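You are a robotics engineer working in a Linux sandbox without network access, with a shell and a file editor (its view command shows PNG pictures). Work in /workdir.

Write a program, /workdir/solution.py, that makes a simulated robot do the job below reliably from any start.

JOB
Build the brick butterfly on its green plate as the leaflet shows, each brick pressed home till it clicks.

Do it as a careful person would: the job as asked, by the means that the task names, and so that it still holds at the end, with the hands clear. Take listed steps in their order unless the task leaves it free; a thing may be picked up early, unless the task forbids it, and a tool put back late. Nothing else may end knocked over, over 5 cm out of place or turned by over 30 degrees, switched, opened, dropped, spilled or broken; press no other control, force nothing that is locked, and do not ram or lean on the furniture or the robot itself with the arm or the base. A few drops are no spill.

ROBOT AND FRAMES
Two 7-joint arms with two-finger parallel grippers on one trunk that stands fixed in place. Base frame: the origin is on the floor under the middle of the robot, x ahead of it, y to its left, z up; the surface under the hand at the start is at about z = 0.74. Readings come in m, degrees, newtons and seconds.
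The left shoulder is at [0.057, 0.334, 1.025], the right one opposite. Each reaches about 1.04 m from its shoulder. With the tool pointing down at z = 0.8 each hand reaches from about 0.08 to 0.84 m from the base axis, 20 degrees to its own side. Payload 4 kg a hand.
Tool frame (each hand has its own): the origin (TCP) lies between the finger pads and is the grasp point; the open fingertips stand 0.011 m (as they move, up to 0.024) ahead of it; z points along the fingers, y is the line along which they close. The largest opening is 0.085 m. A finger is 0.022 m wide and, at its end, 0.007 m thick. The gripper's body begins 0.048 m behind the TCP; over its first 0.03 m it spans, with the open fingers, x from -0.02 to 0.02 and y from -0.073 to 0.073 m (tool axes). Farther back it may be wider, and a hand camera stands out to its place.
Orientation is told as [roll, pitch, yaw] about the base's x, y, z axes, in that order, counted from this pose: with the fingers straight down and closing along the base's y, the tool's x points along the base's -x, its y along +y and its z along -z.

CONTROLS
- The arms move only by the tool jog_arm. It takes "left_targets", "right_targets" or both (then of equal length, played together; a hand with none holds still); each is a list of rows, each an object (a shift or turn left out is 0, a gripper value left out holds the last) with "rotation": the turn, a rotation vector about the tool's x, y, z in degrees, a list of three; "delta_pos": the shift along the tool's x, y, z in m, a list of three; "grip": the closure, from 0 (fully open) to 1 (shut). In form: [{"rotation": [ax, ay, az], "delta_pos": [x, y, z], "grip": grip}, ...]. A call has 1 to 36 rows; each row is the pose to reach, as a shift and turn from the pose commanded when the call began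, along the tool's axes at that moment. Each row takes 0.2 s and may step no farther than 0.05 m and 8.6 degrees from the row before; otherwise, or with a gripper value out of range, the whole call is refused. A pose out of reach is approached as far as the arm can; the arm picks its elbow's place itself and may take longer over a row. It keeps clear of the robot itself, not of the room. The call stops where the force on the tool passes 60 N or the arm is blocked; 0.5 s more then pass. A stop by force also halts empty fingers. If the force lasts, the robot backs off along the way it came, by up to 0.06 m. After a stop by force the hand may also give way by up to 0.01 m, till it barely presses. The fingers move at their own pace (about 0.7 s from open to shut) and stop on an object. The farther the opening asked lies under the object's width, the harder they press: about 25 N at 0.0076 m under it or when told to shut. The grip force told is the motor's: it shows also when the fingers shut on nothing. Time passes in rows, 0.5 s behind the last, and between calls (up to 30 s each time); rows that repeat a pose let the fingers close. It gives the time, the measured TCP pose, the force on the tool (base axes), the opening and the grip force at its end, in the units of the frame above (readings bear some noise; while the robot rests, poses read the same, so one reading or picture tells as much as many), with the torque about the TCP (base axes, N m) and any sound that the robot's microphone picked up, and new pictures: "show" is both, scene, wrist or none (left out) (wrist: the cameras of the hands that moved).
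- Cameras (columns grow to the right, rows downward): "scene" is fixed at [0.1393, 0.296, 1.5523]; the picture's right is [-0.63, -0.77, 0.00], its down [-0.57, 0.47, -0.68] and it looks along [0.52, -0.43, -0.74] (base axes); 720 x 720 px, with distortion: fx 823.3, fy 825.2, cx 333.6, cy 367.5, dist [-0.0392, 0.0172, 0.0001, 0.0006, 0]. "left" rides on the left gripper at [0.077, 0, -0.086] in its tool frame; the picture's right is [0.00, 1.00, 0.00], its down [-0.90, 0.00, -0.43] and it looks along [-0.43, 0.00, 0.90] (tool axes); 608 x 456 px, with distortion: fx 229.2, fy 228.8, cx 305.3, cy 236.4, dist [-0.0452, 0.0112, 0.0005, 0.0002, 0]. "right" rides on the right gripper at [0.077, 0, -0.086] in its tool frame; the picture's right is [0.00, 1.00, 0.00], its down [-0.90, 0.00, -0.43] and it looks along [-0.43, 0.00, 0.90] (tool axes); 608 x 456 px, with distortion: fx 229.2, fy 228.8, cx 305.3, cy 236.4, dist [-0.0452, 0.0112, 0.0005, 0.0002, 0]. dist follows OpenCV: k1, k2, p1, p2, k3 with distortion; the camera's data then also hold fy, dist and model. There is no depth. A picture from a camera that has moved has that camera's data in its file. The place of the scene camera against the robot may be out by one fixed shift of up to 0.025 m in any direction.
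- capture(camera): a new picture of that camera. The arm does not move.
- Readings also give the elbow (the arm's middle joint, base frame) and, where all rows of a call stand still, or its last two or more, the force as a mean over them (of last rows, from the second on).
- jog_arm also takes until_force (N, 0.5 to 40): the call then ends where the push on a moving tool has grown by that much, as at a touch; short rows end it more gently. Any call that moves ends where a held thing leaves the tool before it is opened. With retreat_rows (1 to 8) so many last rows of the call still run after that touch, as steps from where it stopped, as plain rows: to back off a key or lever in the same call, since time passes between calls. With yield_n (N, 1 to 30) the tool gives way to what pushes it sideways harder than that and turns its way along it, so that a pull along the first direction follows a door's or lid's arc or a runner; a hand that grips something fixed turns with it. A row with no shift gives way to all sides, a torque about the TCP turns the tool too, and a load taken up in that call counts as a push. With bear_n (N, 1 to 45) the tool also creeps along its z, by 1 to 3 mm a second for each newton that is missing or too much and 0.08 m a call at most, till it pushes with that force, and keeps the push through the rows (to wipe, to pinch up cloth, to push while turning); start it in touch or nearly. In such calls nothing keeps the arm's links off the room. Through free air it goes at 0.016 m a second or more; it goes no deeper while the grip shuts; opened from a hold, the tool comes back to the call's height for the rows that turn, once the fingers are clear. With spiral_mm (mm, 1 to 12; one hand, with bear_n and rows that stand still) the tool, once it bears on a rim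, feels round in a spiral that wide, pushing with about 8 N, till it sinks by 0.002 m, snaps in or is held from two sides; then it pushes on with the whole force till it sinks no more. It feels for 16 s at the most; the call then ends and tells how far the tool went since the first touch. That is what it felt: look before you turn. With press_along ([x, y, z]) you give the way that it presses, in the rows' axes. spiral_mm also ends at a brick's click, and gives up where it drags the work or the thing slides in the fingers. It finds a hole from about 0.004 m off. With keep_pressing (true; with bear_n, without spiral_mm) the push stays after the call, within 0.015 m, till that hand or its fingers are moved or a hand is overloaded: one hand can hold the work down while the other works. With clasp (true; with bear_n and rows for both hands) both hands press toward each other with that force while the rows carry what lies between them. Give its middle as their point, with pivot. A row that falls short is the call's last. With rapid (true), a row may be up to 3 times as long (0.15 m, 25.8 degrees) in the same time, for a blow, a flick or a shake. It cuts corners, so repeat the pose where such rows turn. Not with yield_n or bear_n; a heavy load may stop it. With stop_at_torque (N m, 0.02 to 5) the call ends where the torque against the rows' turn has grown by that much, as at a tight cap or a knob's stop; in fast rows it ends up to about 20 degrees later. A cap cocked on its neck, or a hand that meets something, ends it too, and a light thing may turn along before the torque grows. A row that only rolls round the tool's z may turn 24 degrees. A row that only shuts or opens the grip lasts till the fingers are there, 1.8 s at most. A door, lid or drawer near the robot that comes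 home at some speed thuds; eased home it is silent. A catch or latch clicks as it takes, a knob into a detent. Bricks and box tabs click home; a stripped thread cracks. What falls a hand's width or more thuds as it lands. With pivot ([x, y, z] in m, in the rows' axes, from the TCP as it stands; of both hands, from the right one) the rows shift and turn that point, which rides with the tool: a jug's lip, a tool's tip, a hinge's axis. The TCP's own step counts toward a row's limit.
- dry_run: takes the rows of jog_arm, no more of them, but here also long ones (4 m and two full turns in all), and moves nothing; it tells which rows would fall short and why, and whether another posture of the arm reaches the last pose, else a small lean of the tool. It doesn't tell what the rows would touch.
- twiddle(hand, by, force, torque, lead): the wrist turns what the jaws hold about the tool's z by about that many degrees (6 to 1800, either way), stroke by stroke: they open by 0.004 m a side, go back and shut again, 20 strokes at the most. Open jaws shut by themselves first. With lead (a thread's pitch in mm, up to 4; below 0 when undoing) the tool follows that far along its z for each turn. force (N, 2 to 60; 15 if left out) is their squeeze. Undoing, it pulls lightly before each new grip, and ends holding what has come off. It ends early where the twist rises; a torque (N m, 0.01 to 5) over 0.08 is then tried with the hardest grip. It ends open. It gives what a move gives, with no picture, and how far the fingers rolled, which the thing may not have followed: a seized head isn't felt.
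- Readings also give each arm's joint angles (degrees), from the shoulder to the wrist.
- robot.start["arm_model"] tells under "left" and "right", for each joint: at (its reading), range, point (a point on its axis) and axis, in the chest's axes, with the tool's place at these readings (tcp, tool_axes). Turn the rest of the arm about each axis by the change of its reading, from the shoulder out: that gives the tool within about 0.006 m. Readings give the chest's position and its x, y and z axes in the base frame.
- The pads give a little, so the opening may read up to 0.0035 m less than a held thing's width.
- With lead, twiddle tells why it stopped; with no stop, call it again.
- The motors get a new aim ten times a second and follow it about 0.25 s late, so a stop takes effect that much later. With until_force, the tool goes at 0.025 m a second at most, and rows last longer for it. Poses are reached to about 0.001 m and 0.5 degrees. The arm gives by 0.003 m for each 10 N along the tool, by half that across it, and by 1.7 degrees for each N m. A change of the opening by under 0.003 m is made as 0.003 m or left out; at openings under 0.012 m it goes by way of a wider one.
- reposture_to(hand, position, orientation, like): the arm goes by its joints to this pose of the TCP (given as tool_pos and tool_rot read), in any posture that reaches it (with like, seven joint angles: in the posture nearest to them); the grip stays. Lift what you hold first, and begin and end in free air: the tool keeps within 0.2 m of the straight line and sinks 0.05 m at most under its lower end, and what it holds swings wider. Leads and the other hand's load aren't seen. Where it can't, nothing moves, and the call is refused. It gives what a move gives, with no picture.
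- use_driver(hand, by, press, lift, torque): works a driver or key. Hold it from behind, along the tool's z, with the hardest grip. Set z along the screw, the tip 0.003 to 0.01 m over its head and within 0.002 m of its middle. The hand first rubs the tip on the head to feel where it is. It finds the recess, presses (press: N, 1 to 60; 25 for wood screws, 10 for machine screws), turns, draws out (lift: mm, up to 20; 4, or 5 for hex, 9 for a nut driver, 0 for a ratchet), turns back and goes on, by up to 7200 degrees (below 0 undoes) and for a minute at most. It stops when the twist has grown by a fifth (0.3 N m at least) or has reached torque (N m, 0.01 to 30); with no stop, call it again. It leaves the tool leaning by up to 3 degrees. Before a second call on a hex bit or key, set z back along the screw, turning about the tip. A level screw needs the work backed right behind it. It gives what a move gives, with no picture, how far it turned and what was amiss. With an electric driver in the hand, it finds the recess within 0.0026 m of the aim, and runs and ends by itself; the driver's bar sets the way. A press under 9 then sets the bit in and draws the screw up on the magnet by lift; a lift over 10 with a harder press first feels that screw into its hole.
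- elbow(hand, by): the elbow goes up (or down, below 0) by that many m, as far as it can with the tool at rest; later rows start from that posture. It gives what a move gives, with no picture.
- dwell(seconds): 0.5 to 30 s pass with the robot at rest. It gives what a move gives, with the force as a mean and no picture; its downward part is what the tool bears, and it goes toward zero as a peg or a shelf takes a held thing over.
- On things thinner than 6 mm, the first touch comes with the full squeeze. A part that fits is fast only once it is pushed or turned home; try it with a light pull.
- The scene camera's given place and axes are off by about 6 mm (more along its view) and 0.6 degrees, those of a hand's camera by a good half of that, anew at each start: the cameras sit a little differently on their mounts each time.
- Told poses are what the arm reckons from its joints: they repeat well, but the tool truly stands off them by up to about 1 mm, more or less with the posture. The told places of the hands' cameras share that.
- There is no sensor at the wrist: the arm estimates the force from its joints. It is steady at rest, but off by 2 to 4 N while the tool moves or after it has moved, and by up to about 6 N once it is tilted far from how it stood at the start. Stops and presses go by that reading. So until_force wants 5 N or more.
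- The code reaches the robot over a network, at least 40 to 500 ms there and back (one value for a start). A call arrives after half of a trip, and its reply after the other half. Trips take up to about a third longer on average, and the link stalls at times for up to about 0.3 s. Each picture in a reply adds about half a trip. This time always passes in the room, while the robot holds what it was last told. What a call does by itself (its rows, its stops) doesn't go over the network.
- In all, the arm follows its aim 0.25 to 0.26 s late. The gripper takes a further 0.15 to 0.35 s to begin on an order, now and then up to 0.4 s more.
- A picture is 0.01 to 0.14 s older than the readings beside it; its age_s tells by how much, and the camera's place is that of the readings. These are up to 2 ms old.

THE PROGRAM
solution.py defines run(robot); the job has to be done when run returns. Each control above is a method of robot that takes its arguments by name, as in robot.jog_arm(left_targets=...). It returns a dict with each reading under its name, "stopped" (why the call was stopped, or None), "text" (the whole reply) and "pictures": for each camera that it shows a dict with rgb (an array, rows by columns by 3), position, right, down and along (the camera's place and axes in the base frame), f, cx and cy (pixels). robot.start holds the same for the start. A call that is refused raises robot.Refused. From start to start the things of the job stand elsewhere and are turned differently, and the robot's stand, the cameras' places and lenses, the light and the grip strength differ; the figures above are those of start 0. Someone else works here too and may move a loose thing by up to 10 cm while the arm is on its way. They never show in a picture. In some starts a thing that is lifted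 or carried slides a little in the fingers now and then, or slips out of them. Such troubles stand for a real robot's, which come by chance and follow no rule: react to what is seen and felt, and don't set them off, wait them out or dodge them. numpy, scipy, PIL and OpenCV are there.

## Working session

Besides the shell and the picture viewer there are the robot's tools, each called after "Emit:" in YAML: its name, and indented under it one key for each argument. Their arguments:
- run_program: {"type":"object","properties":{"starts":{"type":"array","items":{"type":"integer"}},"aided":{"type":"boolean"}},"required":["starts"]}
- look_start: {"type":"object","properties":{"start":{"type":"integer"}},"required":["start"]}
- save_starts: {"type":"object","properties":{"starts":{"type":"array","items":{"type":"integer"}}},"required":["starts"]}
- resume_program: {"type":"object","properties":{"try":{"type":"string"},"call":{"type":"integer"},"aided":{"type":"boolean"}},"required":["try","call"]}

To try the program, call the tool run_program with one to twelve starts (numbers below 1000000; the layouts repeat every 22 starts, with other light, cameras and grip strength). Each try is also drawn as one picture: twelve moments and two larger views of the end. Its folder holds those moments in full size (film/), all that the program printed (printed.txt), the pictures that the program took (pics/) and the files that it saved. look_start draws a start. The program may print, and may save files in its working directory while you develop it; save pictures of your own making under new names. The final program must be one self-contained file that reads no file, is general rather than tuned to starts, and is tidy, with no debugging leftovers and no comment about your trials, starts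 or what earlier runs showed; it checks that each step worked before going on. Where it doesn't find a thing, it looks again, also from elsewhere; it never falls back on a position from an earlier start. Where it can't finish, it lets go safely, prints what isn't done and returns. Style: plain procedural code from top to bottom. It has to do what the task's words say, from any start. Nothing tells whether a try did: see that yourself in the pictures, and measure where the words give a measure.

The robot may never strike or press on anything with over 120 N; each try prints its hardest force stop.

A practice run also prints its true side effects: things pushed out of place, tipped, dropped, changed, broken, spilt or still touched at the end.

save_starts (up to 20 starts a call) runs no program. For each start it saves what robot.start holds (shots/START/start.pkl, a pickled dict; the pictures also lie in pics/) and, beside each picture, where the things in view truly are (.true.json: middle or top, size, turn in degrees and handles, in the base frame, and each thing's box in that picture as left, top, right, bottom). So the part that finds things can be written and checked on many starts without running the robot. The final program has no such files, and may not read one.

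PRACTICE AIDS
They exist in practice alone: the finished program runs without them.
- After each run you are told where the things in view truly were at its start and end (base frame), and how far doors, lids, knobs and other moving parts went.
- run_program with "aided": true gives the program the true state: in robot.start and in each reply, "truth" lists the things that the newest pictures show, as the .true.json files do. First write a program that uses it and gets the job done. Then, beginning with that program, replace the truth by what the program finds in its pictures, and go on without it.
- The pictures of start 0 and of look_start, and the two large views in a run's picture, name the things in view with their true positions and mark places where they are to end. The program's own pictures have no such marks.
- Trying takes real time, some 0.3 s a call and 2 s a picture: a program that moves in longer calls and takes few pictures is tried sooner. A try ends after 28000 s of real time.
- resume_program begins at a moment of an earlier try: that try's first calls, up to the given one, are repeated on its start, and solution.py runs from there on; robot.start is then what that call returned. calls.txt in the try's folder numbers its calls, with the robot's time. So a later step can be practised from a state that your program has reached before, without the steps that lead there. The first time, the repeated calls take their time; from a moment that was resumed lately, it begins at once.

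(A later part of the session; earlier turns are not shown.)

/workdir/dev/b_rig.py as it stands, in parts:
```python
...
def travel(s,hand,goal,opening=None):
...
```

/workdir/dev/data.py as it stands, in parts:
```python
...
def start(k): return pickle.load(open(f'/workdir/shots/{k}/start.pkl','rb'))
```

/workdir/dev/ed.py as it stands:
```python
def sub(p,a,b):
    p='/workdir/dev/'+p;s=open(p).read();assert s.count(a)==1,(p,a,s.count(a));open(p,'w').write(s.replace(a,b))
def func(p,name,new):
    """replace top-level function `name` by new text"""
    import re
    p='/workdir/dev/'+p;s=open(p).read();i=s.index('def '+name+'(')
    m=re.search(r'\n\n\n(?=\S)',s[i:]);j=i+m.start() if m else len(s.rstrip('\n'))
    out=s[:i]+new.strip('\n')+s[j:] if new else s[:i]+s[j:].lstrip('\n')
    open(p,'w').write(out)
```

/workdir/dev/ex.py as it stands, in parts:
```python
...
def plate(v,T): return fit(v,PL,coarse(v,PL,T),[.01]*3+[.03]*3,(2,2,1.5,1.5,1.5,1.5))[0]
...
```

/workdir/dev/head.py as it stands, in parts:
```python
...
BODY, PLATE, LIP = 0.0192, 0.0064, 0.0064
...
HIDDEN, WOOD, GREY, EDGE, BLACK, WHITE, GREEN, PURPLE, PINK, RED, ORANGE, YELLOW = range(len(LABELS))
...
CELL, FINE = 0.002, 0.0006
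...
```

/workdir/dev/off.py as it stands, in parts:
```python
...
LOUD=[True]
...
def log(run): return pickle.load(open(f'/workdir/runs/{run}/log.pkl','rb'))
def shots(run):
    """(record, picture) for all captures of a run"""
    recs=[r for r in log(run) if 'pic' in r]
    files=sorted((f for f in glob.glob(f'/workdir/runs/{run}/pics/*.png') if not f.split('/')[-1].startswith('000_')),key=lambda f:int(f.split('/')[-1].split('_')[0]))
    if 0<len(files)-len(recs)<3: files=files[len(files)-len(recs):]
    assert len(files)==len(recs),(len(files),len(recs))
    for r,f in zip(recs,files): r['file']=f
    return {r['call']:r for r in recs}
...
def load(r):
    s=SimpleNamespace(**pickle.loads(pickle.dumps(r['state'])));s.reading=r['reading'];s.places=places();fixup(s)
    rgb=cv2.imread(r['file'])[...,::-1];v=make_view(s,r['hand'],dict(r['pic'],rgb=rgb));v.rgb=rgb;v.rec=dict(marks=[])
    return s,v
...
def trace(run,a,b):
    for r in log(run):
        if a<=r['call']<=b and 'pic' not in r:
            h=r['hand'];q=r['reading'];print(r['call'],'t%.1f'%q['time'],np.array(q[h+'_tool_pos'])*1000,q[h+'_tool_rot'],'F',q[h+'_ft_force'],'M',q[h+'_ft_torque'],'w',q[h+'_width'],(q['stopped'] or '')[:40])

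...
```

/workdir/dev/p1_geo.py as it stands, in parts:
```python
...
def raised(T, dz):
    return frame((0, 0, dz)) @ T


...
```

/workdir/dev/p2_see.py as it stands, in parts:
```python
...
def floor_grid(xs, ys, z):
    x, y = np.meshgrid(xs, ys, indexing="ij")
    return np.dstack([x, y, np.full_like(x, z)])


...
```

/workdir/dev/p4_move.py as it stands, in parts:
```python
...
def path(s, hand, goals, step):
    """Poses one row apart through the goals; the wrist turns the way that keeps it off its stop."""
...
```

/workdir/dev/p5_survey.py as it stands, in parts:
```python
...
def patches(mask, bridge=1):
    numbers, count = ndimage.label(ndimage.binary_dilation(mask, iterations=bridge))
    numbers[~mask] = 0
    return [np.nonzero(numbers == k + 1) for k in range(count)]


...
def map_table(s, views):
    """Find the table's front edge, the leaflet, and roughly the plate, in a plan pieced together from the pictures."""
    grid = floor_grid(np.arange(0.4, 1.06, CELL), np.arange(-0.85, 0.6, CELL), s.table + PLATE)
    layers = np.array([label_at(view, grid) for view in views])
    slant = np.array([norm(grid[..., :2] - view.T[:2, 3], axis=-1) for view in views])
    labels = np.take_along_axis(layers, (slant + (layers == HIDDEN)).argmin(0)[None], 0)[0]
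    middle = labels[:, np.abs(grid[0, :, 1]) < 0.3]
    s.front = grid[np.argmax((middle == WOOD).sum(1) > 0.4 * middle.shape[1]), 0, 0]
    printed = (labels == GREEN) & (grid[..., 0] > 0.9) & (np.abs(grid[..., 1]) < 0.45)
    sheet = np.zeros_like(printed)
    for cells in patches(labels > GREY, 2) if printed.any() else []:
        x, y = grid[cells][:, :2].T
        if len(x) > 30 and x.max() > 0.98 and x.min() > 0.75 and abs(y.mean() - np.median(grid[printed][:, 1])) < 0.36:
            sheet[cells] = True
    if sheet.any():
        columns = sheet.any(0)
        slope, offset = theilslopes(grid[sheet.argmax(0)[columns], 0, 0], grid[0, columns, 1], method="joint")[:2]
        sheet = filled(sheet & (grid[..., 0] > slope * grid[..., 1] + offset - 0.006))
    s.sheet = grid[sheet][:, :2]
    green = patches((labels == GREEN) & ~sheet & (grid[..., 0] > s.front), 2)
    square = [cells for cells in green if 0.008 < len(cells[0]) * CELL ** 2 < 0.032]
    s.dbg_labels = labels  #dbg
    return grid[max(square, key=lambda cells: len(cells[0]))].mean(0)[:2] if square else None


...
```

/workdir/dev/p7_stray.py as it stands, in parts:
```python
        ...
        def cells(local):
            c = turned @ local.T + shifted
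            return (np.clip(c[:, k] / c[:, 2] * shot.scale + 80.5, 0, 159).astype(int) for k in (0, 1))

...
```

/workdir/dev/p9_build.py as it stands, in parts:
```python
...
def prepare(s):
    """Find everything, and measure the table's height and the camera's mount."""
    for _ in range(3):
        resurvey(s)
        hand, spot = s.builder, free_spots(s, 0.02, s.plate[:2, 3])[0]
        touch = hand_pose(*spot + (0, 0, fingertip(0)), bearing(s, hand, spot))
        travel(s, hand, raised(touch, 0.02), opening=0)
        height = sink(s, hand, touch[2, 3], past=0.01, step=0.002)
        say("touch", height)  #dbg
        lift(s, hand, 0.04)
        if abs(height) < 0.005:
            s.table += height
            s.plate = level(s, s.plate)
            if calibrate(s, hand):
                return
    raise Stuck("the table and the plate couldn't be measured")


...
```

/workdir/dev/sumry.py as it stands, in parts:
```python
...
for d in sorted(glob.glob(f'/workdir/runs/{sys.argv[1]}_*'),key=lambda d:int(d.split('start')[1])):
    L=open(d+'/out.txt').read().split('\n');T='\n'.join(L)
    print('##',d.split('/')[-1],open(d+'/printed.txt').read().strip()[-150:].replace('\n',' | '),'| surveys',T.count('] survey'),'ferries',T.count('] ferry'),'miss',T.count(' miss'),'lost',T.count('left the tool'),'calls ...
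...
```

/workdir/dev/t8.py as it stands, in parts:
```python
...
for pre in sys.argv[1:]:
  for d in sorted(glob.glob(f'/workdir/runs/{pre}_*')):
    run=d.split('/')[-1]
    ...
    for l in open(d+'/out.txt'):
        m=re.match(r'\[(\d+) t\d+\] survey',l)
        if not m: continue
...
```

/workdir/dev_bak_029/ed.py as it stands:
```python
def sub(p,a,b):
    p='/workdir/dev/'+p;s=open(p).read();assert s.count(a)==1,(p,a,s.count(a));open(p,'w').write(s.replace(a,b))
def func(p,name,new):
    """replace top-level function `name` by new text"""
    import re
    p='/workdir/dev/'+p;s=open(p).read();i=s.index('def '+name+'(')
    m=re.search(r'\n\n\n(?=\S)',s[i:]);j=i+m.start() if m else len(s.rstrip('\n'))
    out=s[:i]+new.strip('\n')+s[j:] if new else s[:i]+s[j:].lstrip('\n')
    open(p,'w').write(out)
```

View /workdir/v/a.png

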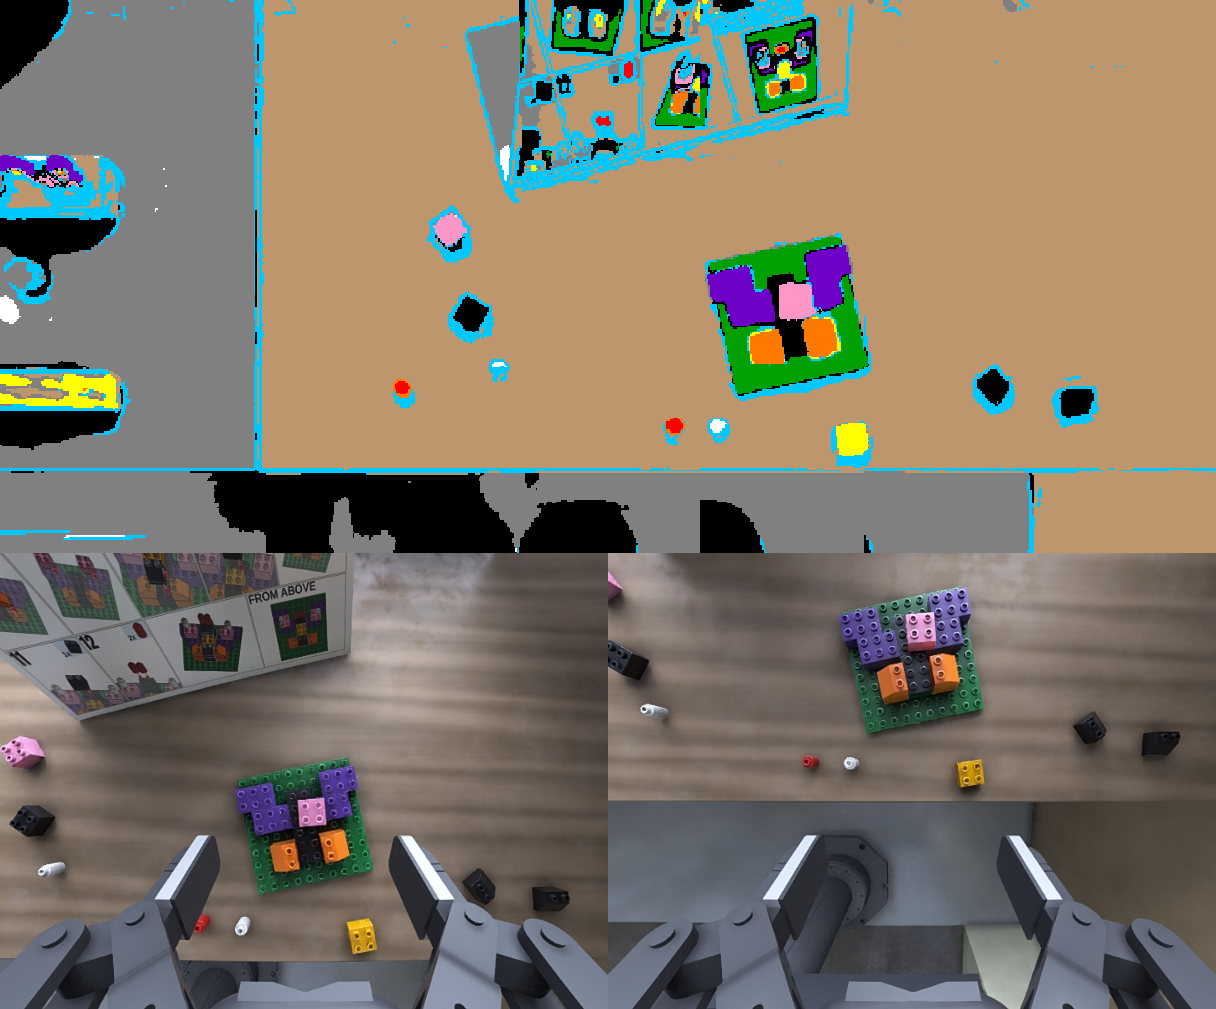

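```bash
cd /workdir/dev && cat > z2.py <<'E'
from off import *
import re
LOUD[0]=False;o=[]
for pre in sys.argv[1:]:
  for d in sorted(glob.glob(f'/workdir/runs/{pre}_*')):
    run=d.split('/')[-1]
    try: sh=shots(run)
    except AssertionError: continue
    calls=sorted(sh)
    for l in open(d+'/out.txt'):
        m=re.match(r'\[(\d+) t\d+\] survey',l)
        if not m: continue
        c=int(m[1]);before=[k for k in calls if k<=c];i=max(j for j,k in enumerate(before) if sh[k]['hand']=='left')
        s,_=load(sh[min(k for k in calls if k>c)])
        if len(s.built)<6: continue
        views=[load(sh[k])[1] for k in before[i-3:i+7]]
        map_table(s,views);L=s.dbg_labels
        grid = floor_grid(np.arange(0.4, 1.06, CELL), np.arange(-0.85, 0.6, CELL), s.table + PLATE)
        g=[(len(c[0])*CELL**2,norm(grid[c].mean(0)[:2]-s.plate[:2,3])<0.09) for c in patches(L==GREEN,2)]
        print(run,c,len(s.built),'plate',[round(a,4) for a,p in sorted(g,reverse=True) if p][:2],'other %.4f'%max([a for a,p in g if not p]+[0]),flush=True)
E
timeout 500 python z2.py 037 036; cd ..; grep -n "" runs/037_start107/out.txt | head -20 | cut -c1-330; python - <<'E'
import sys;sys.path.insert(0,'/workdir/dev')
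from off import *
trace('037_start107',22,32)
E
```

```text
037_start104 239 6 plate [0.0136, 0.0001] other 0.0018
037_start104 656 17 plate [0.0082, 0.0029] other 0.0017
037_start104 749 18 plate [0.008, 0.0032] other 0.0017
037_start104 889 19 plate [0.0081, 0.003] other 0.0017
037_start104 934 19 plate [0.008, 0.0031] other 0.0016
037_start105 623 13 plate [0.0093, 0.0031] other 0.0016
037_start107 516 11 plate [0.0081, 0.0036] other 0.0014
037_start107 620 13 plate [0.0082, 0.0036] other 0.0014
037_start112 375 6 plate [0.0143, 0.0001] other 0.0017
037_start112 636 13 plate [0.0087, 0.0031] other 0.0017
037_start115 369 7 plate [0.0135, 0.0001] other 0.0015
037_start115 518 10 plate [0.0083, 0.0032] other 0.0016
037_start119 257 6 plate [0.0158] other 0.0013
037_start119 510 14 plate [0.008, 0.0034] other 0.0013
037_start119 662 18 plate [0.0084, 0.0028] other 0.0013
037_start119 751 19 plate [0.0085, 0.0028] other 0.0014
037_start120 628 10 plate [0.0083, 0.004] other 0.0014
037_start120 975 19 plate [0.0086, 0.0042] other 0.0014
036_start111 303 8 plate [0.0091, 0.0032] other 0.0015
036_start116 367 9 plate [0.0086, 0.0036] other 0.0015
036_start116 486 12 plate [0.0082, 0.0036] other 0.0015
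036_start117 315 7 plate [0.0145] other 0.0015
036_start118 338 9 plate [0.0082, 0.0033] other 0.0016
036_start121 447 12 plate [0.0082, 0.0031] other 0.0017
036_start122 290 7 plate [0.0132] other 0.0014
1:[26 t52]   plate [ 705.34 -125.28  733.07   -0.02    0.08   10.22] share 0.92 wrong 0
2:[26 t52] survey 20 front 0.498 wall -0.697 red 673,104 purple 727,111 orange 667,-299 red 551,365 pink 648,-383 orange 568,-195 purple 570,-39 purple 634,22 orange 785,-256 pink 773,407 black 731,-354 black 568,269 orange 825,10 purple 841,245 black 580,-283 black 610,151 yellow 595,-614 black 557,-509 white 555,-117 white 633
3:[28 t61]     ! right stopped in row 7 (right hand): the force on the tool passed its limit at 60 N (the readings are from after the stop); the commande off 3.6
4:[29 t63] touch 0.02290000000000003
5:[54 t113]   plate [ 705.16 -125.12  733.15    0.08    0.12   10.21] share 0.92 wrong 0
6:[54 t113] survey 20 front 0.500 wall -0.697 purple 547,47 red 673,103 purple 727,110 orange 667,-299 red 550,366 pink 648,-382 orange 567,-196 purple 633,22 orange 785,-257 pink 773,406 black 731,-353 black 567,267 orange 826,9 purple 841,245 black 580,-283 black 608,151 yellow 594,-614 black 557,-509 white 553,-118 white 632,
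7:[56 t122] touch -0.00029999999999996696
8:[59 t128]   plate [ 706.78 -121.2   732.45    0.      0.     10.14] share 0.91 wrong 0
9:[61 t134]   plate [ 703.19 -125.43  732.41    0.05    0.22   10.18] share 0.98 wrong 0
10:[63 t138]   plate [ 702.99 -125.55  732.61    0.25    0.11   10.17] share 0.98 wrong 0
11:[65 t143]   plate [ 698.62 -121.6   732.85    0.18   -0.01   10.16] share 0.91 wrong 0
12:[65 t143] calibration right [-4.42  2.57 -6.81] [ 0.12  0.12 -0.03] worst 0.6195038606000689
13:[65 t143] ===== 0 black 2x3
14:[65 t143] clear the way [-0.04 -0.02] 1
15:[67 t150]   identify orange | slope [ 568.3 -194.6  739.9  -35.1] sc 8.3 cov 13.1 sh 0.96 st [20 20] | 2x2 [ 568.2 -194.5  739.5   55.2] sc 6.1 cov 13.3 sh 0.57 st [ 3 20  0 20]
16:[67 t150] clear the way [-0.04 -0.02] 1
17:[67 t150] ferry orange slope [ 0.57 -0.19]  ('right', '0', '0.048 0.01')
18:[70 t159]   pick right [ 568.28 -194.58  765.52  180.      0.    -35.08] short 0.1 width 0.0316 of 0.0315 42.1
19:[73 t166]   put down [ 535.   -351.    765.6   180.      0.     -1.95] lean -0 short -0.1
20:[77 t174]   plate [ 703.38 -121.23  740.11   -0.05   -0.03   10.26] share 0.92 wrong 0
23 t48.8 [ 499.7 -130.7  960.2] [-0.1, 20.2, -179.8] F [-2.7, 0.3, 1.8] M [0.01, -0.3, -0.27] w 0.0852 
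25 t52.6 [ 618.6 -124.1  869.5] [0.2, 25.0, -179.9] F [-1.0, 1.4, 0.3] M [-0.3, -0.07, -0.15] w 0.0852 
27 t59.6 [549.8  42.5 786.7] [-0.1, 0.3, -142.4] F [-3.5, -0.4, 8.5] M [0.1, -0.62, 0.01] w 0.0 
28 t61.6 [547.6  39.9 786.9] [0.3, -0.7, -142.4] F [-2.2, 1.4, 1.6] M [-0.19, -0.37, 0.12] w 0.0 stopped in row 7 (right hand): the force
29 t63.1 [547.8  40.1 786.9] [0.3, -0.5, -142.4] F [-3.0, 1.8, 0.8] M [-0.31, -0.39, 0.07] w 0.0 stopped in row 4 (right hand): the force
30 t65.0 [548.2  40.1 827.1] [0.3, -0.6, -142.4] F [-1.7, -0.6, 0.3] M [0.06, -0.4, 0.01] w 0.0 
31 t69.9 [ 423.  -451.5 1001.5] [0.2, -0.1, -179.7] F [-2.1, -0.5, 1.8] M [0.08, -0.32, -0.05] w 0.0 
32 t74.0 [499.3  78.9 960.3] [0.1, 20.2, -179.9] F [-0.7, 0.6, 0.5] M [-0.15, 0.05, 0.0] w 0.0852 
```

```bash
cd /workdir && cat dev/p4_move.py; grep -c . runs/037_start120/out.txt; grep -n "out of reach\|UNWIND" runs/037_start120/out.txt | cut -c1-140 | awk 'NR<12 || NR%60==0'
```

```text
# ---- Moving the hands ----

def tool(s, hand):
    R = Rotation.from_euler("xyz", s.reading[hand + "_tool_rot"], degrees=True).as_matrix()
    return frame(s.reading[hand + "_tool_pos"], R @ np.diag([-1.0, 1.0, -1.0]))


def bearing(s, hand, p):
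    d = p[:2] - s.shoulder[hand][:2]
    return np.degrees(np.arctan2(d[1], d[0]))


def radius(s, hand, p):
    return norm(p[..., :2] - s.shoulder[hand][:2], axis=-1)


def heading_of(T):
    return np.degrees(np.arctan2(T[0, 1], -T[1, 1]))


def reachable(s, hand, T):
    return norm(T[:3, 3] - WRIST * T[:3, 2] - s.shoulder[hand]) < REACH + 0.005


def path(s, hand, goals, step):
    """Poses one row apart through the goals; the wrist turns the way that keeps it off its stop."""
    poses, A = [], s.aim[hand]
    ha = nearest(heading_of(A), bearing(s, hand, A[:3, 3]) + s.wrist_sign[hand] * s.reading[hand + "_joint angles"][6])
    for B in goals:
        hb = nearest(heading_of(B), bearing(s, hand, B[:3, 3]))
        ta, tb = (frame(R=(turn("z", -h) @ T)[:3, :3]) for h, T in ((ha, A), (hb, B)))
        tilt, shift = six(inv(ta) @ tb), B[:3, 3] - A[:3, 3]
        angle = np.hypot(hb - ha, np.degrees(norm(tilt)))
        n = max(1, int(np.ceil(max(norm(shift) / step, angle / 8))))
        for k in np.arange(1, n + 1) / n:
            poses.append(flat(*(A[:3, 3] + k * shift), ha + k * (hb - ha)) @ ta @ nudge(k * tilt))
        A, ha = B, hb
    return poses


def listen(s, reply):
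    """Keep count of the bricks that are home: each clicks as it seats, and pops if it comes loose again."""
    sounds = reply.get("heard") or ""
    s.clicks += sounds.count("click") - sounds.count("pop")


def move(s, hand, *goals, step=0.04, rest=1, opening=None, **options):
    """Move through the goals. Returns whether the hand got there without being stopped or falling short."""
    poses = path(s, hand, goals, step)
    poses += [poses[-1] if poses else s.aim[hand]] * rest
    while poses:
        back = inv(s.aim[hand])
        steps = [six(back @ T) for T in poses[:36]]
        count = next((k for k, v in enumerate(steps) if norm(v[3:]) > 2.9), len(steps))
        rows = [{"delta_pos": v[:3].tolist(), "rotation": np.degrees(v[3:]).tolist()} for v in steps[:count]]
        if opening is not None:
            rows[0]["grip"] = float(np.clip(1 - opening / FULL_OPENING, 0, 1))
        s.aim[hand], poses = poses[count - 1], poses[count:]
        s.reading = s.robot.jog_arm(**{hand + "_targets": rows}, **options)
        listen(s, s.reading)
        note(s, hand)  #dbg
        off = six(inv(s.aim[hand]) @ tool(s, hand))
        in_air = bool(goals) and not options
        if s.reading["stopped"] or in_air and (norm(off[:3]) > 0.002 or norm(off[3:]) > 0.02):
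            s.aim[hand] = tool(s, hand)
            return False
        if in_air:
            s.aim[hand] = s.aim[hand] @ nudge(0.2 * off)
    return True


def sink(s, hand, z, past=0.0, force=7, step=0.005):
    """Lower the hand to the height z or so far past it, or till it meets something. Returns its height above z."""
    move(s, hand, raised(s.aim[hand], z - past - s.aim[hand][2, 3]), step=step, until_force=force)
    return tool(s, hand)[2, 3] - z


def lift(s, hand, dz, step=0.01):
    move(s, hand, raised(s.aim[hand], dz), step=step)


def set_fingers(s, hand, opening):
    move(s, hand, opening=opening, rest=2)
    return s.reading[hand + "_width"]


def drawn_in(s, hand, T):
    """The nearest place to T where the hand may turn any way."""
    p, shoulder = T[:3, 3].copy(), s.shoulder[hand]
    p[:2] = shoulder[:2] + (p - shoulder)[:2] * min(1, REACH / radius(s, hand, p))
    p[1] = np.clip(p[1], -0.55, 0.55)
    return frame(p, T[:3, :3])


def hand_solids(G, opening):
    """Corners of the fingers, the palm, the wrist and the camera of a hand at G."""
    wrist = [(x, y, z) for x in (-0.042, 0.042) for y in (-0.06, 0.06) for z in (-0.08, -WRIST - 0.03)]
    camera = [(x, y, z) for x in (0, 0.105) for y in (-0.035, 0.035) for z in (-0.07, -0.13)]
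    return [apply(G, np.array(solid)) for solid in finger_solids(opening) + [wrist, camera]]


def off_the_wall(s, G):
    """The pose moved just so far that the open hand keeps clear of the wall."""
    return frame((0, max(0, s.wall - np.vstack(hand_solids(G, FULL_OPENING))[:, 1].min()), 0)) @ G


def safe_height(s, points, T):
    """The lowest height at which the hand and its load pass safely over the points near a pose."""
    away, hang = norm(points[:, :2] - T[:2, 3], axis=1) - 0.15 * norm(T[:2, 2]), 0.032
    if s.held is None or s.lost is not None:
        top = points[away < 0.08, 2].max(initial=s.table + BODY + STUD_HEIGHT) + 0.03 * (s.lost is not None)
    else:
        top = (points[:, 2] - 0.03 * (away > 0.055))[away < 0.09].max(initial=s.table - 0.004)
    if s.held is not None:
        hang = max(hang, T[2, 3] - apply(T @ s.held.T, hull_points(s.held.brick.kind))[:, 2].min())
    return top + hang + 0.018


def route_to(s, hand, goal, step):
    """A way to the goal over all that stands on the table. A load stays low, so that it can't fall far."""
    way = path(s, hand, [drawn_in(s, hand, s.aim[hand]), drawn_in(s, hand, goal), goal], step)
    stops = [s.aim[hand]] + [off_the_wall(s, T) for T in way]
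    points, places = standing(s), np.array([T[:3, 3] for T in stops])
    heights = np.array([safe_height(s, points, T) for T in stops])
    if s.held is None:
        heights = np.maximum(heights.max(), places[:, 2])
    else:
        heights[[0, -1]] = np.maximum(heights, places[:, 2])[[0, -1]]
        heights = (heights - (norm(places[:, None, :2] - places[:, :2], axis=-1) - 0.02).clip(0)).max(1)
    return [raised(T, z - T[2, 3]) for T, z in zip(stops, heights)] + [goal]


def unwind(s, hand):
    """Bring the arm back to its usual posture, high above the table."""
    home = parking_pose(s, hand)
    high = raised(s.aim[hand], home[2, 3] - s.aim[hand][2, 3])
    move(s, hand, high, drawn_in(s, hand, high), step=0.03)
    say("UNWIND", hand, s.reading[hand + "_joint angles"])  #dbg
    try:
        s.reading = s.robot.reposture_to(hand=hand, position=home[:3, 3].tolist(), orientation=[0, 0, 180],
                                         like=[*s.robot.start[hand + "_joint angles"][:6], 0])
        note(s, hand)  #dbg
        listen(s, s.reading)
        s.aim[hand] = tool(s, hand) if s.reading["stopped"] else home
    except s.robot.Refused as refusal:
        print(f"The {hand} arm keeps its posture: {refusal}")


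def travel(s, hand, goal, opening=None):
    """Go to a pose, after the other hand has made room. Gives up if the hand meets something or loses its load."""
    if s.working not in (None, hand):
        park(s, s.working)
    s.working, step = hand, 0.04 if s.held is None else 0.022
    for attempt in range(3):
        arrived = move(s, hand, *route_to(s, hand, goal, 0.95 * step), step=step, opening=opening, rest=2)
        flipped = s.reading[hand + "_joint angles"][5] < -30 and goal[2, 2] < -0.85
        if arrived and not flipped:
            return True
        if "force" in (s.reading["stopped"] or "") or s.held is not None and not holding(s, s.held):
            break
        if flipped or attempt == 1:
            unwind(s, hand)
    return False


def parking_pose(s, hand):
    x, y, _ = s.shoulder[hand]
    return hand_pose(x + 0.36, 1.35 * y, s.table + 0.26, 0)


def park(s, hand):
    s.working = None
    travel(s, hand, parking_pose(s, hand))
    s.working = None


def look(s, hand):
    reply = s.robot.capture(camera=hand)
    listen(s, reply)
    picture = reply["pictures"][hand]
    view = make_view(s, hand, picture)
    keep(s, hand, view, picture, reply)  #dbg
    return view


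def leaned(s, hand, point, heading, ahead, leans=(0, 15, 25, 35, 45)):
    """The most upright pose within reach that has the point so far ahead of the TCP, or None."""
    poses = (hand_pose(*point, heading, lean) @ frame((0, 0, -ahead)) for lean in leans)
    return next((T for T in poses if reachable(s, hand, T)), None)
927
54:[125 t279] UNWIND right [24.1, 39.4, 40.4, 65.1, 155.6, -83.4, -107.4]
140:[354 t716]     ! right right hand out of reach, approached as far as the arm can: row 8 (row 8: joint 4 at its end (1 is at the shoulder
141:[355 t718]     ! right right hand out of reach, approached as far as the arm can: row 4 (row 4: joint 4 at its end (1 is at the shoulder
142:[356 t720]     ! right right hand out of reach, approached as far as the arm can: row 2 (row 2: joint 4 at its end (1 is at the shoulder
143:[356 t720] UNWIND right [-3.9, 79.6, 5.7, 2.4, -13.1, 105.7, -40.7]
146:[369 t757] UNWIND right [27.7, 45.3, 63.2, 66.3, 140.2, -89.3, -152.7]
157:[389 t806] UNWIND right [-71.2, 43.3, -74.4, 102.0, 15.4, 37.1, 47.6]
170:[400 t829] UNWIND right [-75.1, 35.4, -74.4, 120.8, -14.5, 15.2, 72.2]
```

```bash
cd /workdir/dev && python - <<'E'
from ed import *
sub('p5_survey.py','if 0.008 < len(cells[0]) * CELL ** 2 < 0.032]','if 0.003 < len(cells[0]) * CELL ** 2 < 0.032]')
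sub('p9_build.py','travel(s, hand, raised(touch, 0.02), opening=0)','travel(s, hand, raised(touch, 0.035), opening=0)')
E
cd ..; sed -n 136,185p runs/037_start120/out.txt | cut -c1-200; awk '{print $3,$4}' runs/037_start120/out.txt | sort | uniq -c | sort -rn | head -8
```

```text
[345 t692]   identify orange | 2x2 [ 811.5 -287.5  739.1   49.5] sc 4.4 cov 9.1 sh 0.28 st [6 7 0 9] | slope [ 811.3 -289.5  739.5    3.2] sc 4.4 cov 8.7 sh 0.27 st [9 7]
[353 t706]   study orange ['2x2', 'slope'] [ 817.95 -289.97  750.8 ] 4
[353 t706]   make out orange | 2x2 [ 817. -291.  751.] up [-0.01  0.01 -1.  ] sc 51.0 sh 0.76 | 2x2 [ 817. -291.  751.] up [-0.01  0.01 -1.  ] sc 51.0 sh 0.77
[353 t706] ferry orange 2x2 [ 0.82 -0.29] TIPPED ('right', '-30', '0.052 6.15')
[354 t716]     ! right right hand out of reach, approached as far as the arm can: row 8 (row 8: joint 4 at its end (1 is at the shoulder); short by 0.004 off 81.2
[355 t718]     ! right right hand out of reach, approached as far as the arm can: row 4 (row 4: joint 4 at its end (1 is at the shoulder); short by 0.005 off 80.5
[356 t720]     ! right right hand out of reach, approached as far as the arm can: row 2 (row 2: joint 4 at its end (1 is at the shoulder); short by 0.027 off 160.6
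[356 t720] UNWIND right [-3.9, 79.6, 5.7, 2.4, -13.1, 105.7, -40.7]
[360 t734]   pick right [ 813.44 -297.75  767.31  180.     30.   -120.  ] short -0.5 width 0.0316 of 0.0360 34.5
[364 t746]   put down [ 626.08 -346.83  764.34  180.    -65.     53.02] lean 65 short -1.9
[369 t757] UNWIND right [27.7, 45.3, 63.2, 66.3, 140.2, -89.3, -152.7]
[372 t771]   identify orange | slope [ 635.5 -334.8  739.6 -139.8] sc 4.6 cov 9.4 sh 0.45 st [3 3] | slope [ 636.4 -333.3  739.5  -41.6] sc 4.4 cov 10.8 sh 0.33 st [3 5]
[380 t784]   study orange ['2x2'] [ 636.23 -333.87  764.82] 4
[380 t784]   make out orange | 2x2 [ 637. -332.  756.] up [0.6 0.8 0. ] sc 39.1 sh 0.74 | 2x2 [ 637. -332.  756.] up [0.6 0.8 0. ] sc 39.1 sh 0.74
[380 t784] ferry orange 2x2 [ 0.64 -0.33] TIPPED ('right', '-30', '0.048 0.90')
[383 t795]   pick right [ 640.59 -327.36  768.96  180.     30.     53.21] short -0.4 width 0.0316 of 0.0317 35.0
[385 t800]     ! right the right upper arm leant on something, up to 57 N | hardest press of base, trunk or arm so far: 45 N | stopped in row 14 (right hand): the arm was blocked (upper arm on somethi
[386 t802]     ! right the right upper arm leant on something, up to 37 N | hardest press of base, trunk or arm so far: 45 N off 1.6
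[387 t803]     ! right the right upper arm leant on something, up to 51 N | hardest press of base, trunk or arm so far: 45 N | stopped in row 4 (right hand): the arm was blocked (upper arm on somethin
[388 t804]     ! right the right upper arm leant on something, up to 40 N | hardest press of base, trunk or arm so far: 45 N | stopped in row 1 (right hand): the arm was blocked (upper arm on somethin
[389 t806]     ! right the right upper arm leant on something, up to 31 N | hardest press of base, trunk or arm so far: 45 N off 0.5
[389 t806] UNWIND right [-71.2, 43.3, -74.4, 102.0, 15.4, 37.1, 47.6]
[390 t809]     ! right hardest press of base, trunk or arm so far: 45 N off 172.7
[391 t813]     ! right the right upper arm leant on something, up to 63 N | hardest press of base, trunk or arm so far: 45 N | stopped in row 15 (right hand): the arm was blocked (upper arm on somethi
[392 t814]     ! right the right upper arm leant on something, up to 21 N | hardest press of base, trunk or arm so far: 45 N off 0.5
[393 t816]     ! right the right upper arm leant on something, up to 117 N | hardest press of base, trunk or arm so far: 111 N | stopped in row 5 (right hand): the arm was blocked (upper arm on someth
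[393 t816]   put down [ 561.   -391.82  760.82  180.    -59.86   41.5 ] lean 60 short 123.3
[394 t817]     ! right the right upper arm leant on something, up to 29 N | hardest press of base, trunk or arm so far: 111 N off 0.9
[395 t818]     ! right the right upper arm leant on something, up to 16 N | hardest press of base, trunk or arm so far: 111 N off 0.7
[396 t822]     ! right the right upper arm leant on something, up to 118 N | hardest press of base, trunk or arm so far: 111 N | stopped in row 8 (right hand): the arm was blocked (upper arm on someth
[397 t823]     ! right hardest press of base, trunk or arm so far: 111 N off 0.1
[398 t826]     ! right the right upper arm leant on something, up to 59 N | hardest press of base, trunk or arm so far: 111 N | stopped in row 6 (right hand): the arm was blocked (upper arm on somethi
[399 t827]     ! right hardest press of base, trunk or arm so far: 111 N off 0.0
[400 t829]     ! right hardest press of base, trunk or arm so far: 111 N off 0.4
[400 t829] UNWIND right [-75.1, 35.4, -74.4, 120.8, -14.5, 15.2, 72.2]
[401 t833]     ! right hardest press of base, trunk or arm so far: 111 N off 185.4
[402 t841]     ! right hardest press of base, trunk or arm so far: 111 N off 1.0
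[403 t844]     ! right hardest press of base, trunk or arm so far: 111 N off 0.7
[404 t846]     ! right hardest press of base, trunk or arm so far: 111 N off 6.9
[404 t846]   put down [530.96  91.67 760.82 180.   -59.86  89.81] lean 60 short 0.9
[405 t847]     ! right hardest press of base, trunk or arm so far: 111 N off 0.1
[406 t848]     ! right hardest press of base, trunk or arm so far: 111 N off 0.1
[407 t850]     ! right hardest press of base, trunk or arm so far: 111 N off 0.3
[408 t855]     ! right hardest press of base, trunk or arm so far: 111 N off 2.2
[409 t857]     ! right hardest press of base, trunk or arm so far: 111 N off 0.7
[410 t861]     ! left hardest press of base, trunk or arm so far: 111 N off 2.7
[411 t863]     ! left hardest press of base, trunk or arm so far: 111 N off 0.3
[413 t866]     ! left hardest press of base, trunk or arm so far: 111 N off 0.7
[415 t870]     ! left hardest press of base, trunk or arm so far: 111 N off 0.5
[417 t873]     ! left hardest press of base, trunk or arm so far: 111 N off 0.7
    441 ! right
     53 ! left
     52 held free
     39 pick right
     20 result home
     20 put down
     17 stage 2
     16 identify orange
```

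```bash
cd /workdir && grep -lc "leant\|hardest press" runs/*/out.txt; grep -h "leant" runs/037_start120/out.txt | head -2 | cut -c1-400; python - <<'E'
import sys;sys.path.insert(0,'/workdir/dev')
from off import *
for r in log('037_start120'):
    if 352<=r['call']<=410 and 'pic' not in r and r['hand']=='right':
        q=r['reading'];print(r['call'],(np.array(q['right_tool_pos'])*1000).round(),np.round(q['right_tool_rot']),'q',np.round(q['right_joint angles']),'el',np.round(q['right_elbow'],2),(q['stopped'] or '')[20:60])
import pickle
st=pickle.load(open(sorted(glob.glob('/workdir/shots/*/start.pkl'))[0],'rb'))
print(st['arm_model']['right'])
E
```

```text
runs/022_start10/out.txt
runs/037_start120/out.txt
[385 t800]     ! right the right upper arm leant on something, up to 57 N | hardest press of base, trunk or arm so far: 45 N | stopped in row 14 (right hand): the arm was blocked (upper arm on something outside); the commanded pose is now the measured one off 29.1
[386 t802]     ! right the right upper arm leant on something, up to 37 N | hardest press of base, trunk or arm so far: 45 N off 1.6
352 [ 745. -362.  800.] [   0.    0. -177.] q [-4. 66. -5. 40.  5. 74.  4.] el [ 0.44 -0.36  1.2 ] 
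354 [ 748. -342.  813.] [  0.  -9. 144.] q [ -3.  82.  -1.   2.  -4. 104. -33.] el [ 0.48 -0.36  1.08] 
355 [ 746. -339.  813.] [ -0. -11. 137.] q [ -4.  82.   2.   2.  -9. 104. -41.] el [ 0.48 -0.36  1.08] 
356 [ 744. -338.  839.] [ -1. -11. 137.] q [ -4.  80.   6.   2. -13. 106. -41.] el [ 0.47 -0.36  1.1 ] 
357 [ 418. -452. 1000.] [   0.    0. -180.] q [-40.  14. -26. 101.   7.  66.  12.] el [ 0.13 -0.4   1.43] 
358 [ 813. -298.  795.] [  0. -30.  60.] q [-10.  69.  -5.  43. -28.  60. -99.] el [ 0.44 -0.41  1.18] 
359 [ 814. -298.  767.] [  0. -30.  60.] q [-10.  71.  -5.  43. -28.  58. -97.] el [ 0.45 -0.41  1.16] 
360 [ 813. -298.  768.] [  0. -30.  60.] q [-10.  71.  -5.  43. -28.  58. -97.] el [ 0.45 -0.41  1.16] 
361 [ 813. -298.  781.] [  0. -30.  60.] q [-10.  70.  -5.  43. -28.  59. -98.] el [ 0.45 -0.4   1.17] 
362 [ 636. -343.  813.] [  -0.   57. -141.] q [-19.  52.   9. 113.  74. -58. -20.] el [ 0.37 -0.44  1.28] 
363 [ 626. -346.  794.] [   0.   65. -126.] q [-26.  62.   7. 101.  89. -70. -19.] el [ 0.39 -0.5   1.22] 
364 [ 626. -347.  762.] [   1.   65. -126.] q [-27.  66.   7.  99.  88. -70. -16.] el [ 0.4  -0.51  1.2 ] ght hand): the force on the tool changed
365 [ 626. -347.  762.] [   1.   65. -126.] q [-27.  66.   7.  99.  88. -70. -16.] el [ 0.4  -0.51  1.2 ] 
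366 [ 626. -347.  762.] [   1.   65. -126.] q [-27.  66.   7.  99.  88. -70. -16.] el [ 0.4  -0.51  1.2 ] 
367 [ 626. -347.  803.] [   1.   65. -126.] q [-27.  61.   7. 101.  90. -70. -20.] el [ 0.38 -0.5   1.23] 
368 [ 616. -334.  816.] [  -0.    0. -180.] q [  28.   56.   56.   82.  131.  -67. -144.] el [ 0.38 -0.17  1.25] 
369 [ 616. -335. 1000.] [  -0.    0. -180.] q [  28.   45.   63.   66.  140.  -89. -153.] el [ 0.33 -0.2   1.32] 
370 [ 418. -452. 1000.] [  0.   0. 180.] q [-40.  14. -26. 101.   7.  67.  12.] el [ 0.13 -0.4   1.43] 
371 [ 616. -334.  817.] [   0.   -0. -180.] q [-12.  49. -21.  80.  19.  55. -13.] el [ 0.37 -0.4   1.3 ] 
373 [ 620. -334.  814.] [   0.   -0. -180.] q [-12.  49. -21.  79.  19.  55. -13.] el [ 0.37 -0.4   1.3 ] 
375 [ 560. -266.  814.] [   0.   -0. -180.] q [ -6.  44. -21.  92.  20.  48. -23.] el [ 0.35 -0.36  1.33] 
377 [ 535. -334.  789.] [   0.   25. -180.] q [  5.  35.   8. 126.  35.  -8. -35.] el [ 0.3  -0.31  1.37] 
379 [ 560. -401.  814.] [  -0.   -0. -180.] q [-22.  44. -22.  92.  20.  48.  -8.] el [ 0.33 -0.44  1.33] 
381 [ 640. -328.  804.] [   0.  -30. -127.] q [  4.  70. -20.  42.  37.  96.  32.] el [ 0.45 -0.3   1.17] 
382 [ 640. -327.  769.] [   0.  -30. -127.] q [  5.  72. -20.  42.  37.  93.  31.] el [ 0.46 -0.3   1.15] 
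383 [ 640. -327.  769.] [   0.  -30. -127.] q [  5.  72. -20.  43.  37.  93.  31.] el [ 0.46 -0.3   1.15] 
384 [ 641. -328.  783.] [   0.  -30. -127.] q [  4.  72. -22.  42.  38.  95.  31.] el [ 0.46 -0.31  1.16] 
385 [ 576. -378.  812.] [   1.   40. -135.] q [-60.  58. -54. 112.  26.  12.  49.] el [ 0.23 -0.64  1.25] ight hand): the arm was blocked (upper a
386 [ 576. -380.  811.] [   1.   40. -135.] q [-60.  58. -54. 112.  26.  12.  49.] el [ 0.23 -0.64  1.25] 
387 [ 574. -379.  812.] [   1.   40. -135.] q [-61.  58. -54. 112.  26.  12.  49.] el [ 0.23 -0.64  1.25] ght hand): the arm was blocked (upper ar
388 [ 575. -380.  813.] [   2.   40. -134.] q [-61.  58. -54. 112.  27.  12.  50.] el [ 0.22 -0.64  1.25] ght hand): the arm was blocked (upper ar
389 [ 575. -380. 1000.] [   2.   40. -134.] q [-71.  43. -74. 102.  15.  37.  48.] el [ 0.14 -0.6   1.34] 
390 [ 418. -452. 1000.] [  0.  -0. 180.] q [-42.  15. -29. 100.   8.  67.  11.] el [ 0.13 -0.4   1.43] 
391 [ 537. -403.  894.] [   2.   48. -144.] q [-76.  50. -62. 123. -12.   5.  82.] el [ 0.13 -0.64  1.3 ] ight hand): the arm was blocked (upper a
392 [ 536. -403.  894.] [   2.   48. -144.] q [-76.  50. -62. 123. -13.   5.  82.] el [ 0.13 -0.64  1.3 ] 
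393 [ 535. -410.  884.] [   5.   48. -143.] q [-76.  50. -61. 124. -12.   2.  82.] el [ 0.13 -0.64  1.3 ] ght hand): the arm was blocked (upper ar
394 [ 536. -409.  884.] [   5.   48. -142.] q [-76.  50. -61. 124. -11.   2.  82.] el [ 0.13 -0.64  1.3 ] 
395 [ 536. -410.  904.] [   5.   48. -143.] q [-77.  48. -63. 123. -12.   6.  81.] el [ 0.12 -0.63  1.31] 
396 [ 536. -354.  878.] [   6.   48. -136.] q [-70.  52. -62. 127. -10.  -3.  82.] el [ 0.16 -0.64  1.29] ght hand): the arm was blocked (upper ar
397 [ 536. -354.  877.] [   6.   48. -137.] q [-70.  52. -62. 127. -10.  -3.  82.] el [ 0.16 -0.64  1.29] 
398 [ 537. -310.  865.] [   6.   49. -132.] q [-64.  54. -61. 129.  -9.  -8.  81.] el [ 0.2  -0.64  1.27] ght hand): the arm was blocked (upper ar
399 [ 537. -310.  865.] [   6.   49. -132.] q [-64.  54. -61. 129.  -9.  -8.  81.] el [ 0.2  -0.64  1.27] 
400 [ 537. -310. 1000.] [   6.   49. -132.] q [-75.  35. -74. 121. -14.  15.  72.] el [ 0.11 -0.56  1.37] 
401 [ 419. -453. 1000.] [   0.   -0. -180.] q [-42.  15. -29. 100.   8.  67.  11.] el [ 0.13 -0.4   1.43] 
402 [512.  -2. 820.] [  -0.   49. -106.] q [-18.  60. -50. 114.  46.  -5.  22.] el [ 0.4  -0.45  1.24] 
403 [531.  92. 790.] [  0.  60. -90.] q [-18.  92. -76.  94.  56.  20.  42.] el [ 0.46 -0.47  1.02] 
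404 [531.  92. 762.] [  0.  60. -90.] q [-18.  95. -74.  93.  57.  20.  44.] el [ 0.46 -0.47  0.99] ght hand): the force on the tool changed
405 [531.  92. 762.] [  0.  60. -90.] q [-18.  95. -74.  93.  57.  20.  44.] el [ 0.46 -0.47  0.99] 
406 [531.  92. 762.] [  0.  60. -90.] q [-18.  95. -74.  93.  57.  20.  44.] el [ 0.46 -0.47  0.99] 
407 [531.  92. 801.] [  0.  60. -90.] q [-19.  91. -76.  94.  55.  20.  42.] el [ 0.46 -0.47  1.03] 
408 [ 419. -454.  998.] [ -0.  -0. 180.] q [-59.  20. -53. 100.  17.  68.   1.] el [ 0.13 -0.45  1.42] 
409 [ 419. -452.  999.] [  -0.   -0. -180.] q [-59.  20. -53. 100.  17.  69.   2.] el [ 0.13 -0.45  1.42] 
{'at': [1.11, 31.83, -36.69, 73.68, 18.72, 80.41, 143.28], 'range': [[-175.0, 175.0], [-126.0, 126.0], [-175.0, 175.0], [2.0, 145.0], [-175.0, 175.0], [-117.0, 117.0], [-175.0, 175.0]], 'point': [[0.06, -0.33, -0.1284], [0.0601, -0.3354, 0.0], [0.1712, -0.3396, 0.1787], [0.2788, -0.3324, 0.3595], [0.4403, -0.2046, 0.3266], [0.5239, -0.1421, 0.3089], [0.5239, -0.1422, 0.1415]], 'axis': [[0.0, 0.0, 1.0], [-0.0193, 0.9998, 0.0], [-0.5274, -0.0102, -0.8496], [-0.523, 0.7919, 0.3152], [-0.7908, -0.5888, 0.1672], [-0.5974, 0.802, -0.0013], [-0.0003, 0.0014, 1.0]], 'slides': [False, False, False, False, False, False, False], 'tcp': [0.524, -0.1424, -0.0006], 'tool_axes': [[-1.0, 0.0006, -0.0003], [0.0006, 1.0, -0.0014], [0.0003, -0.0014, -1.0]]}
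```

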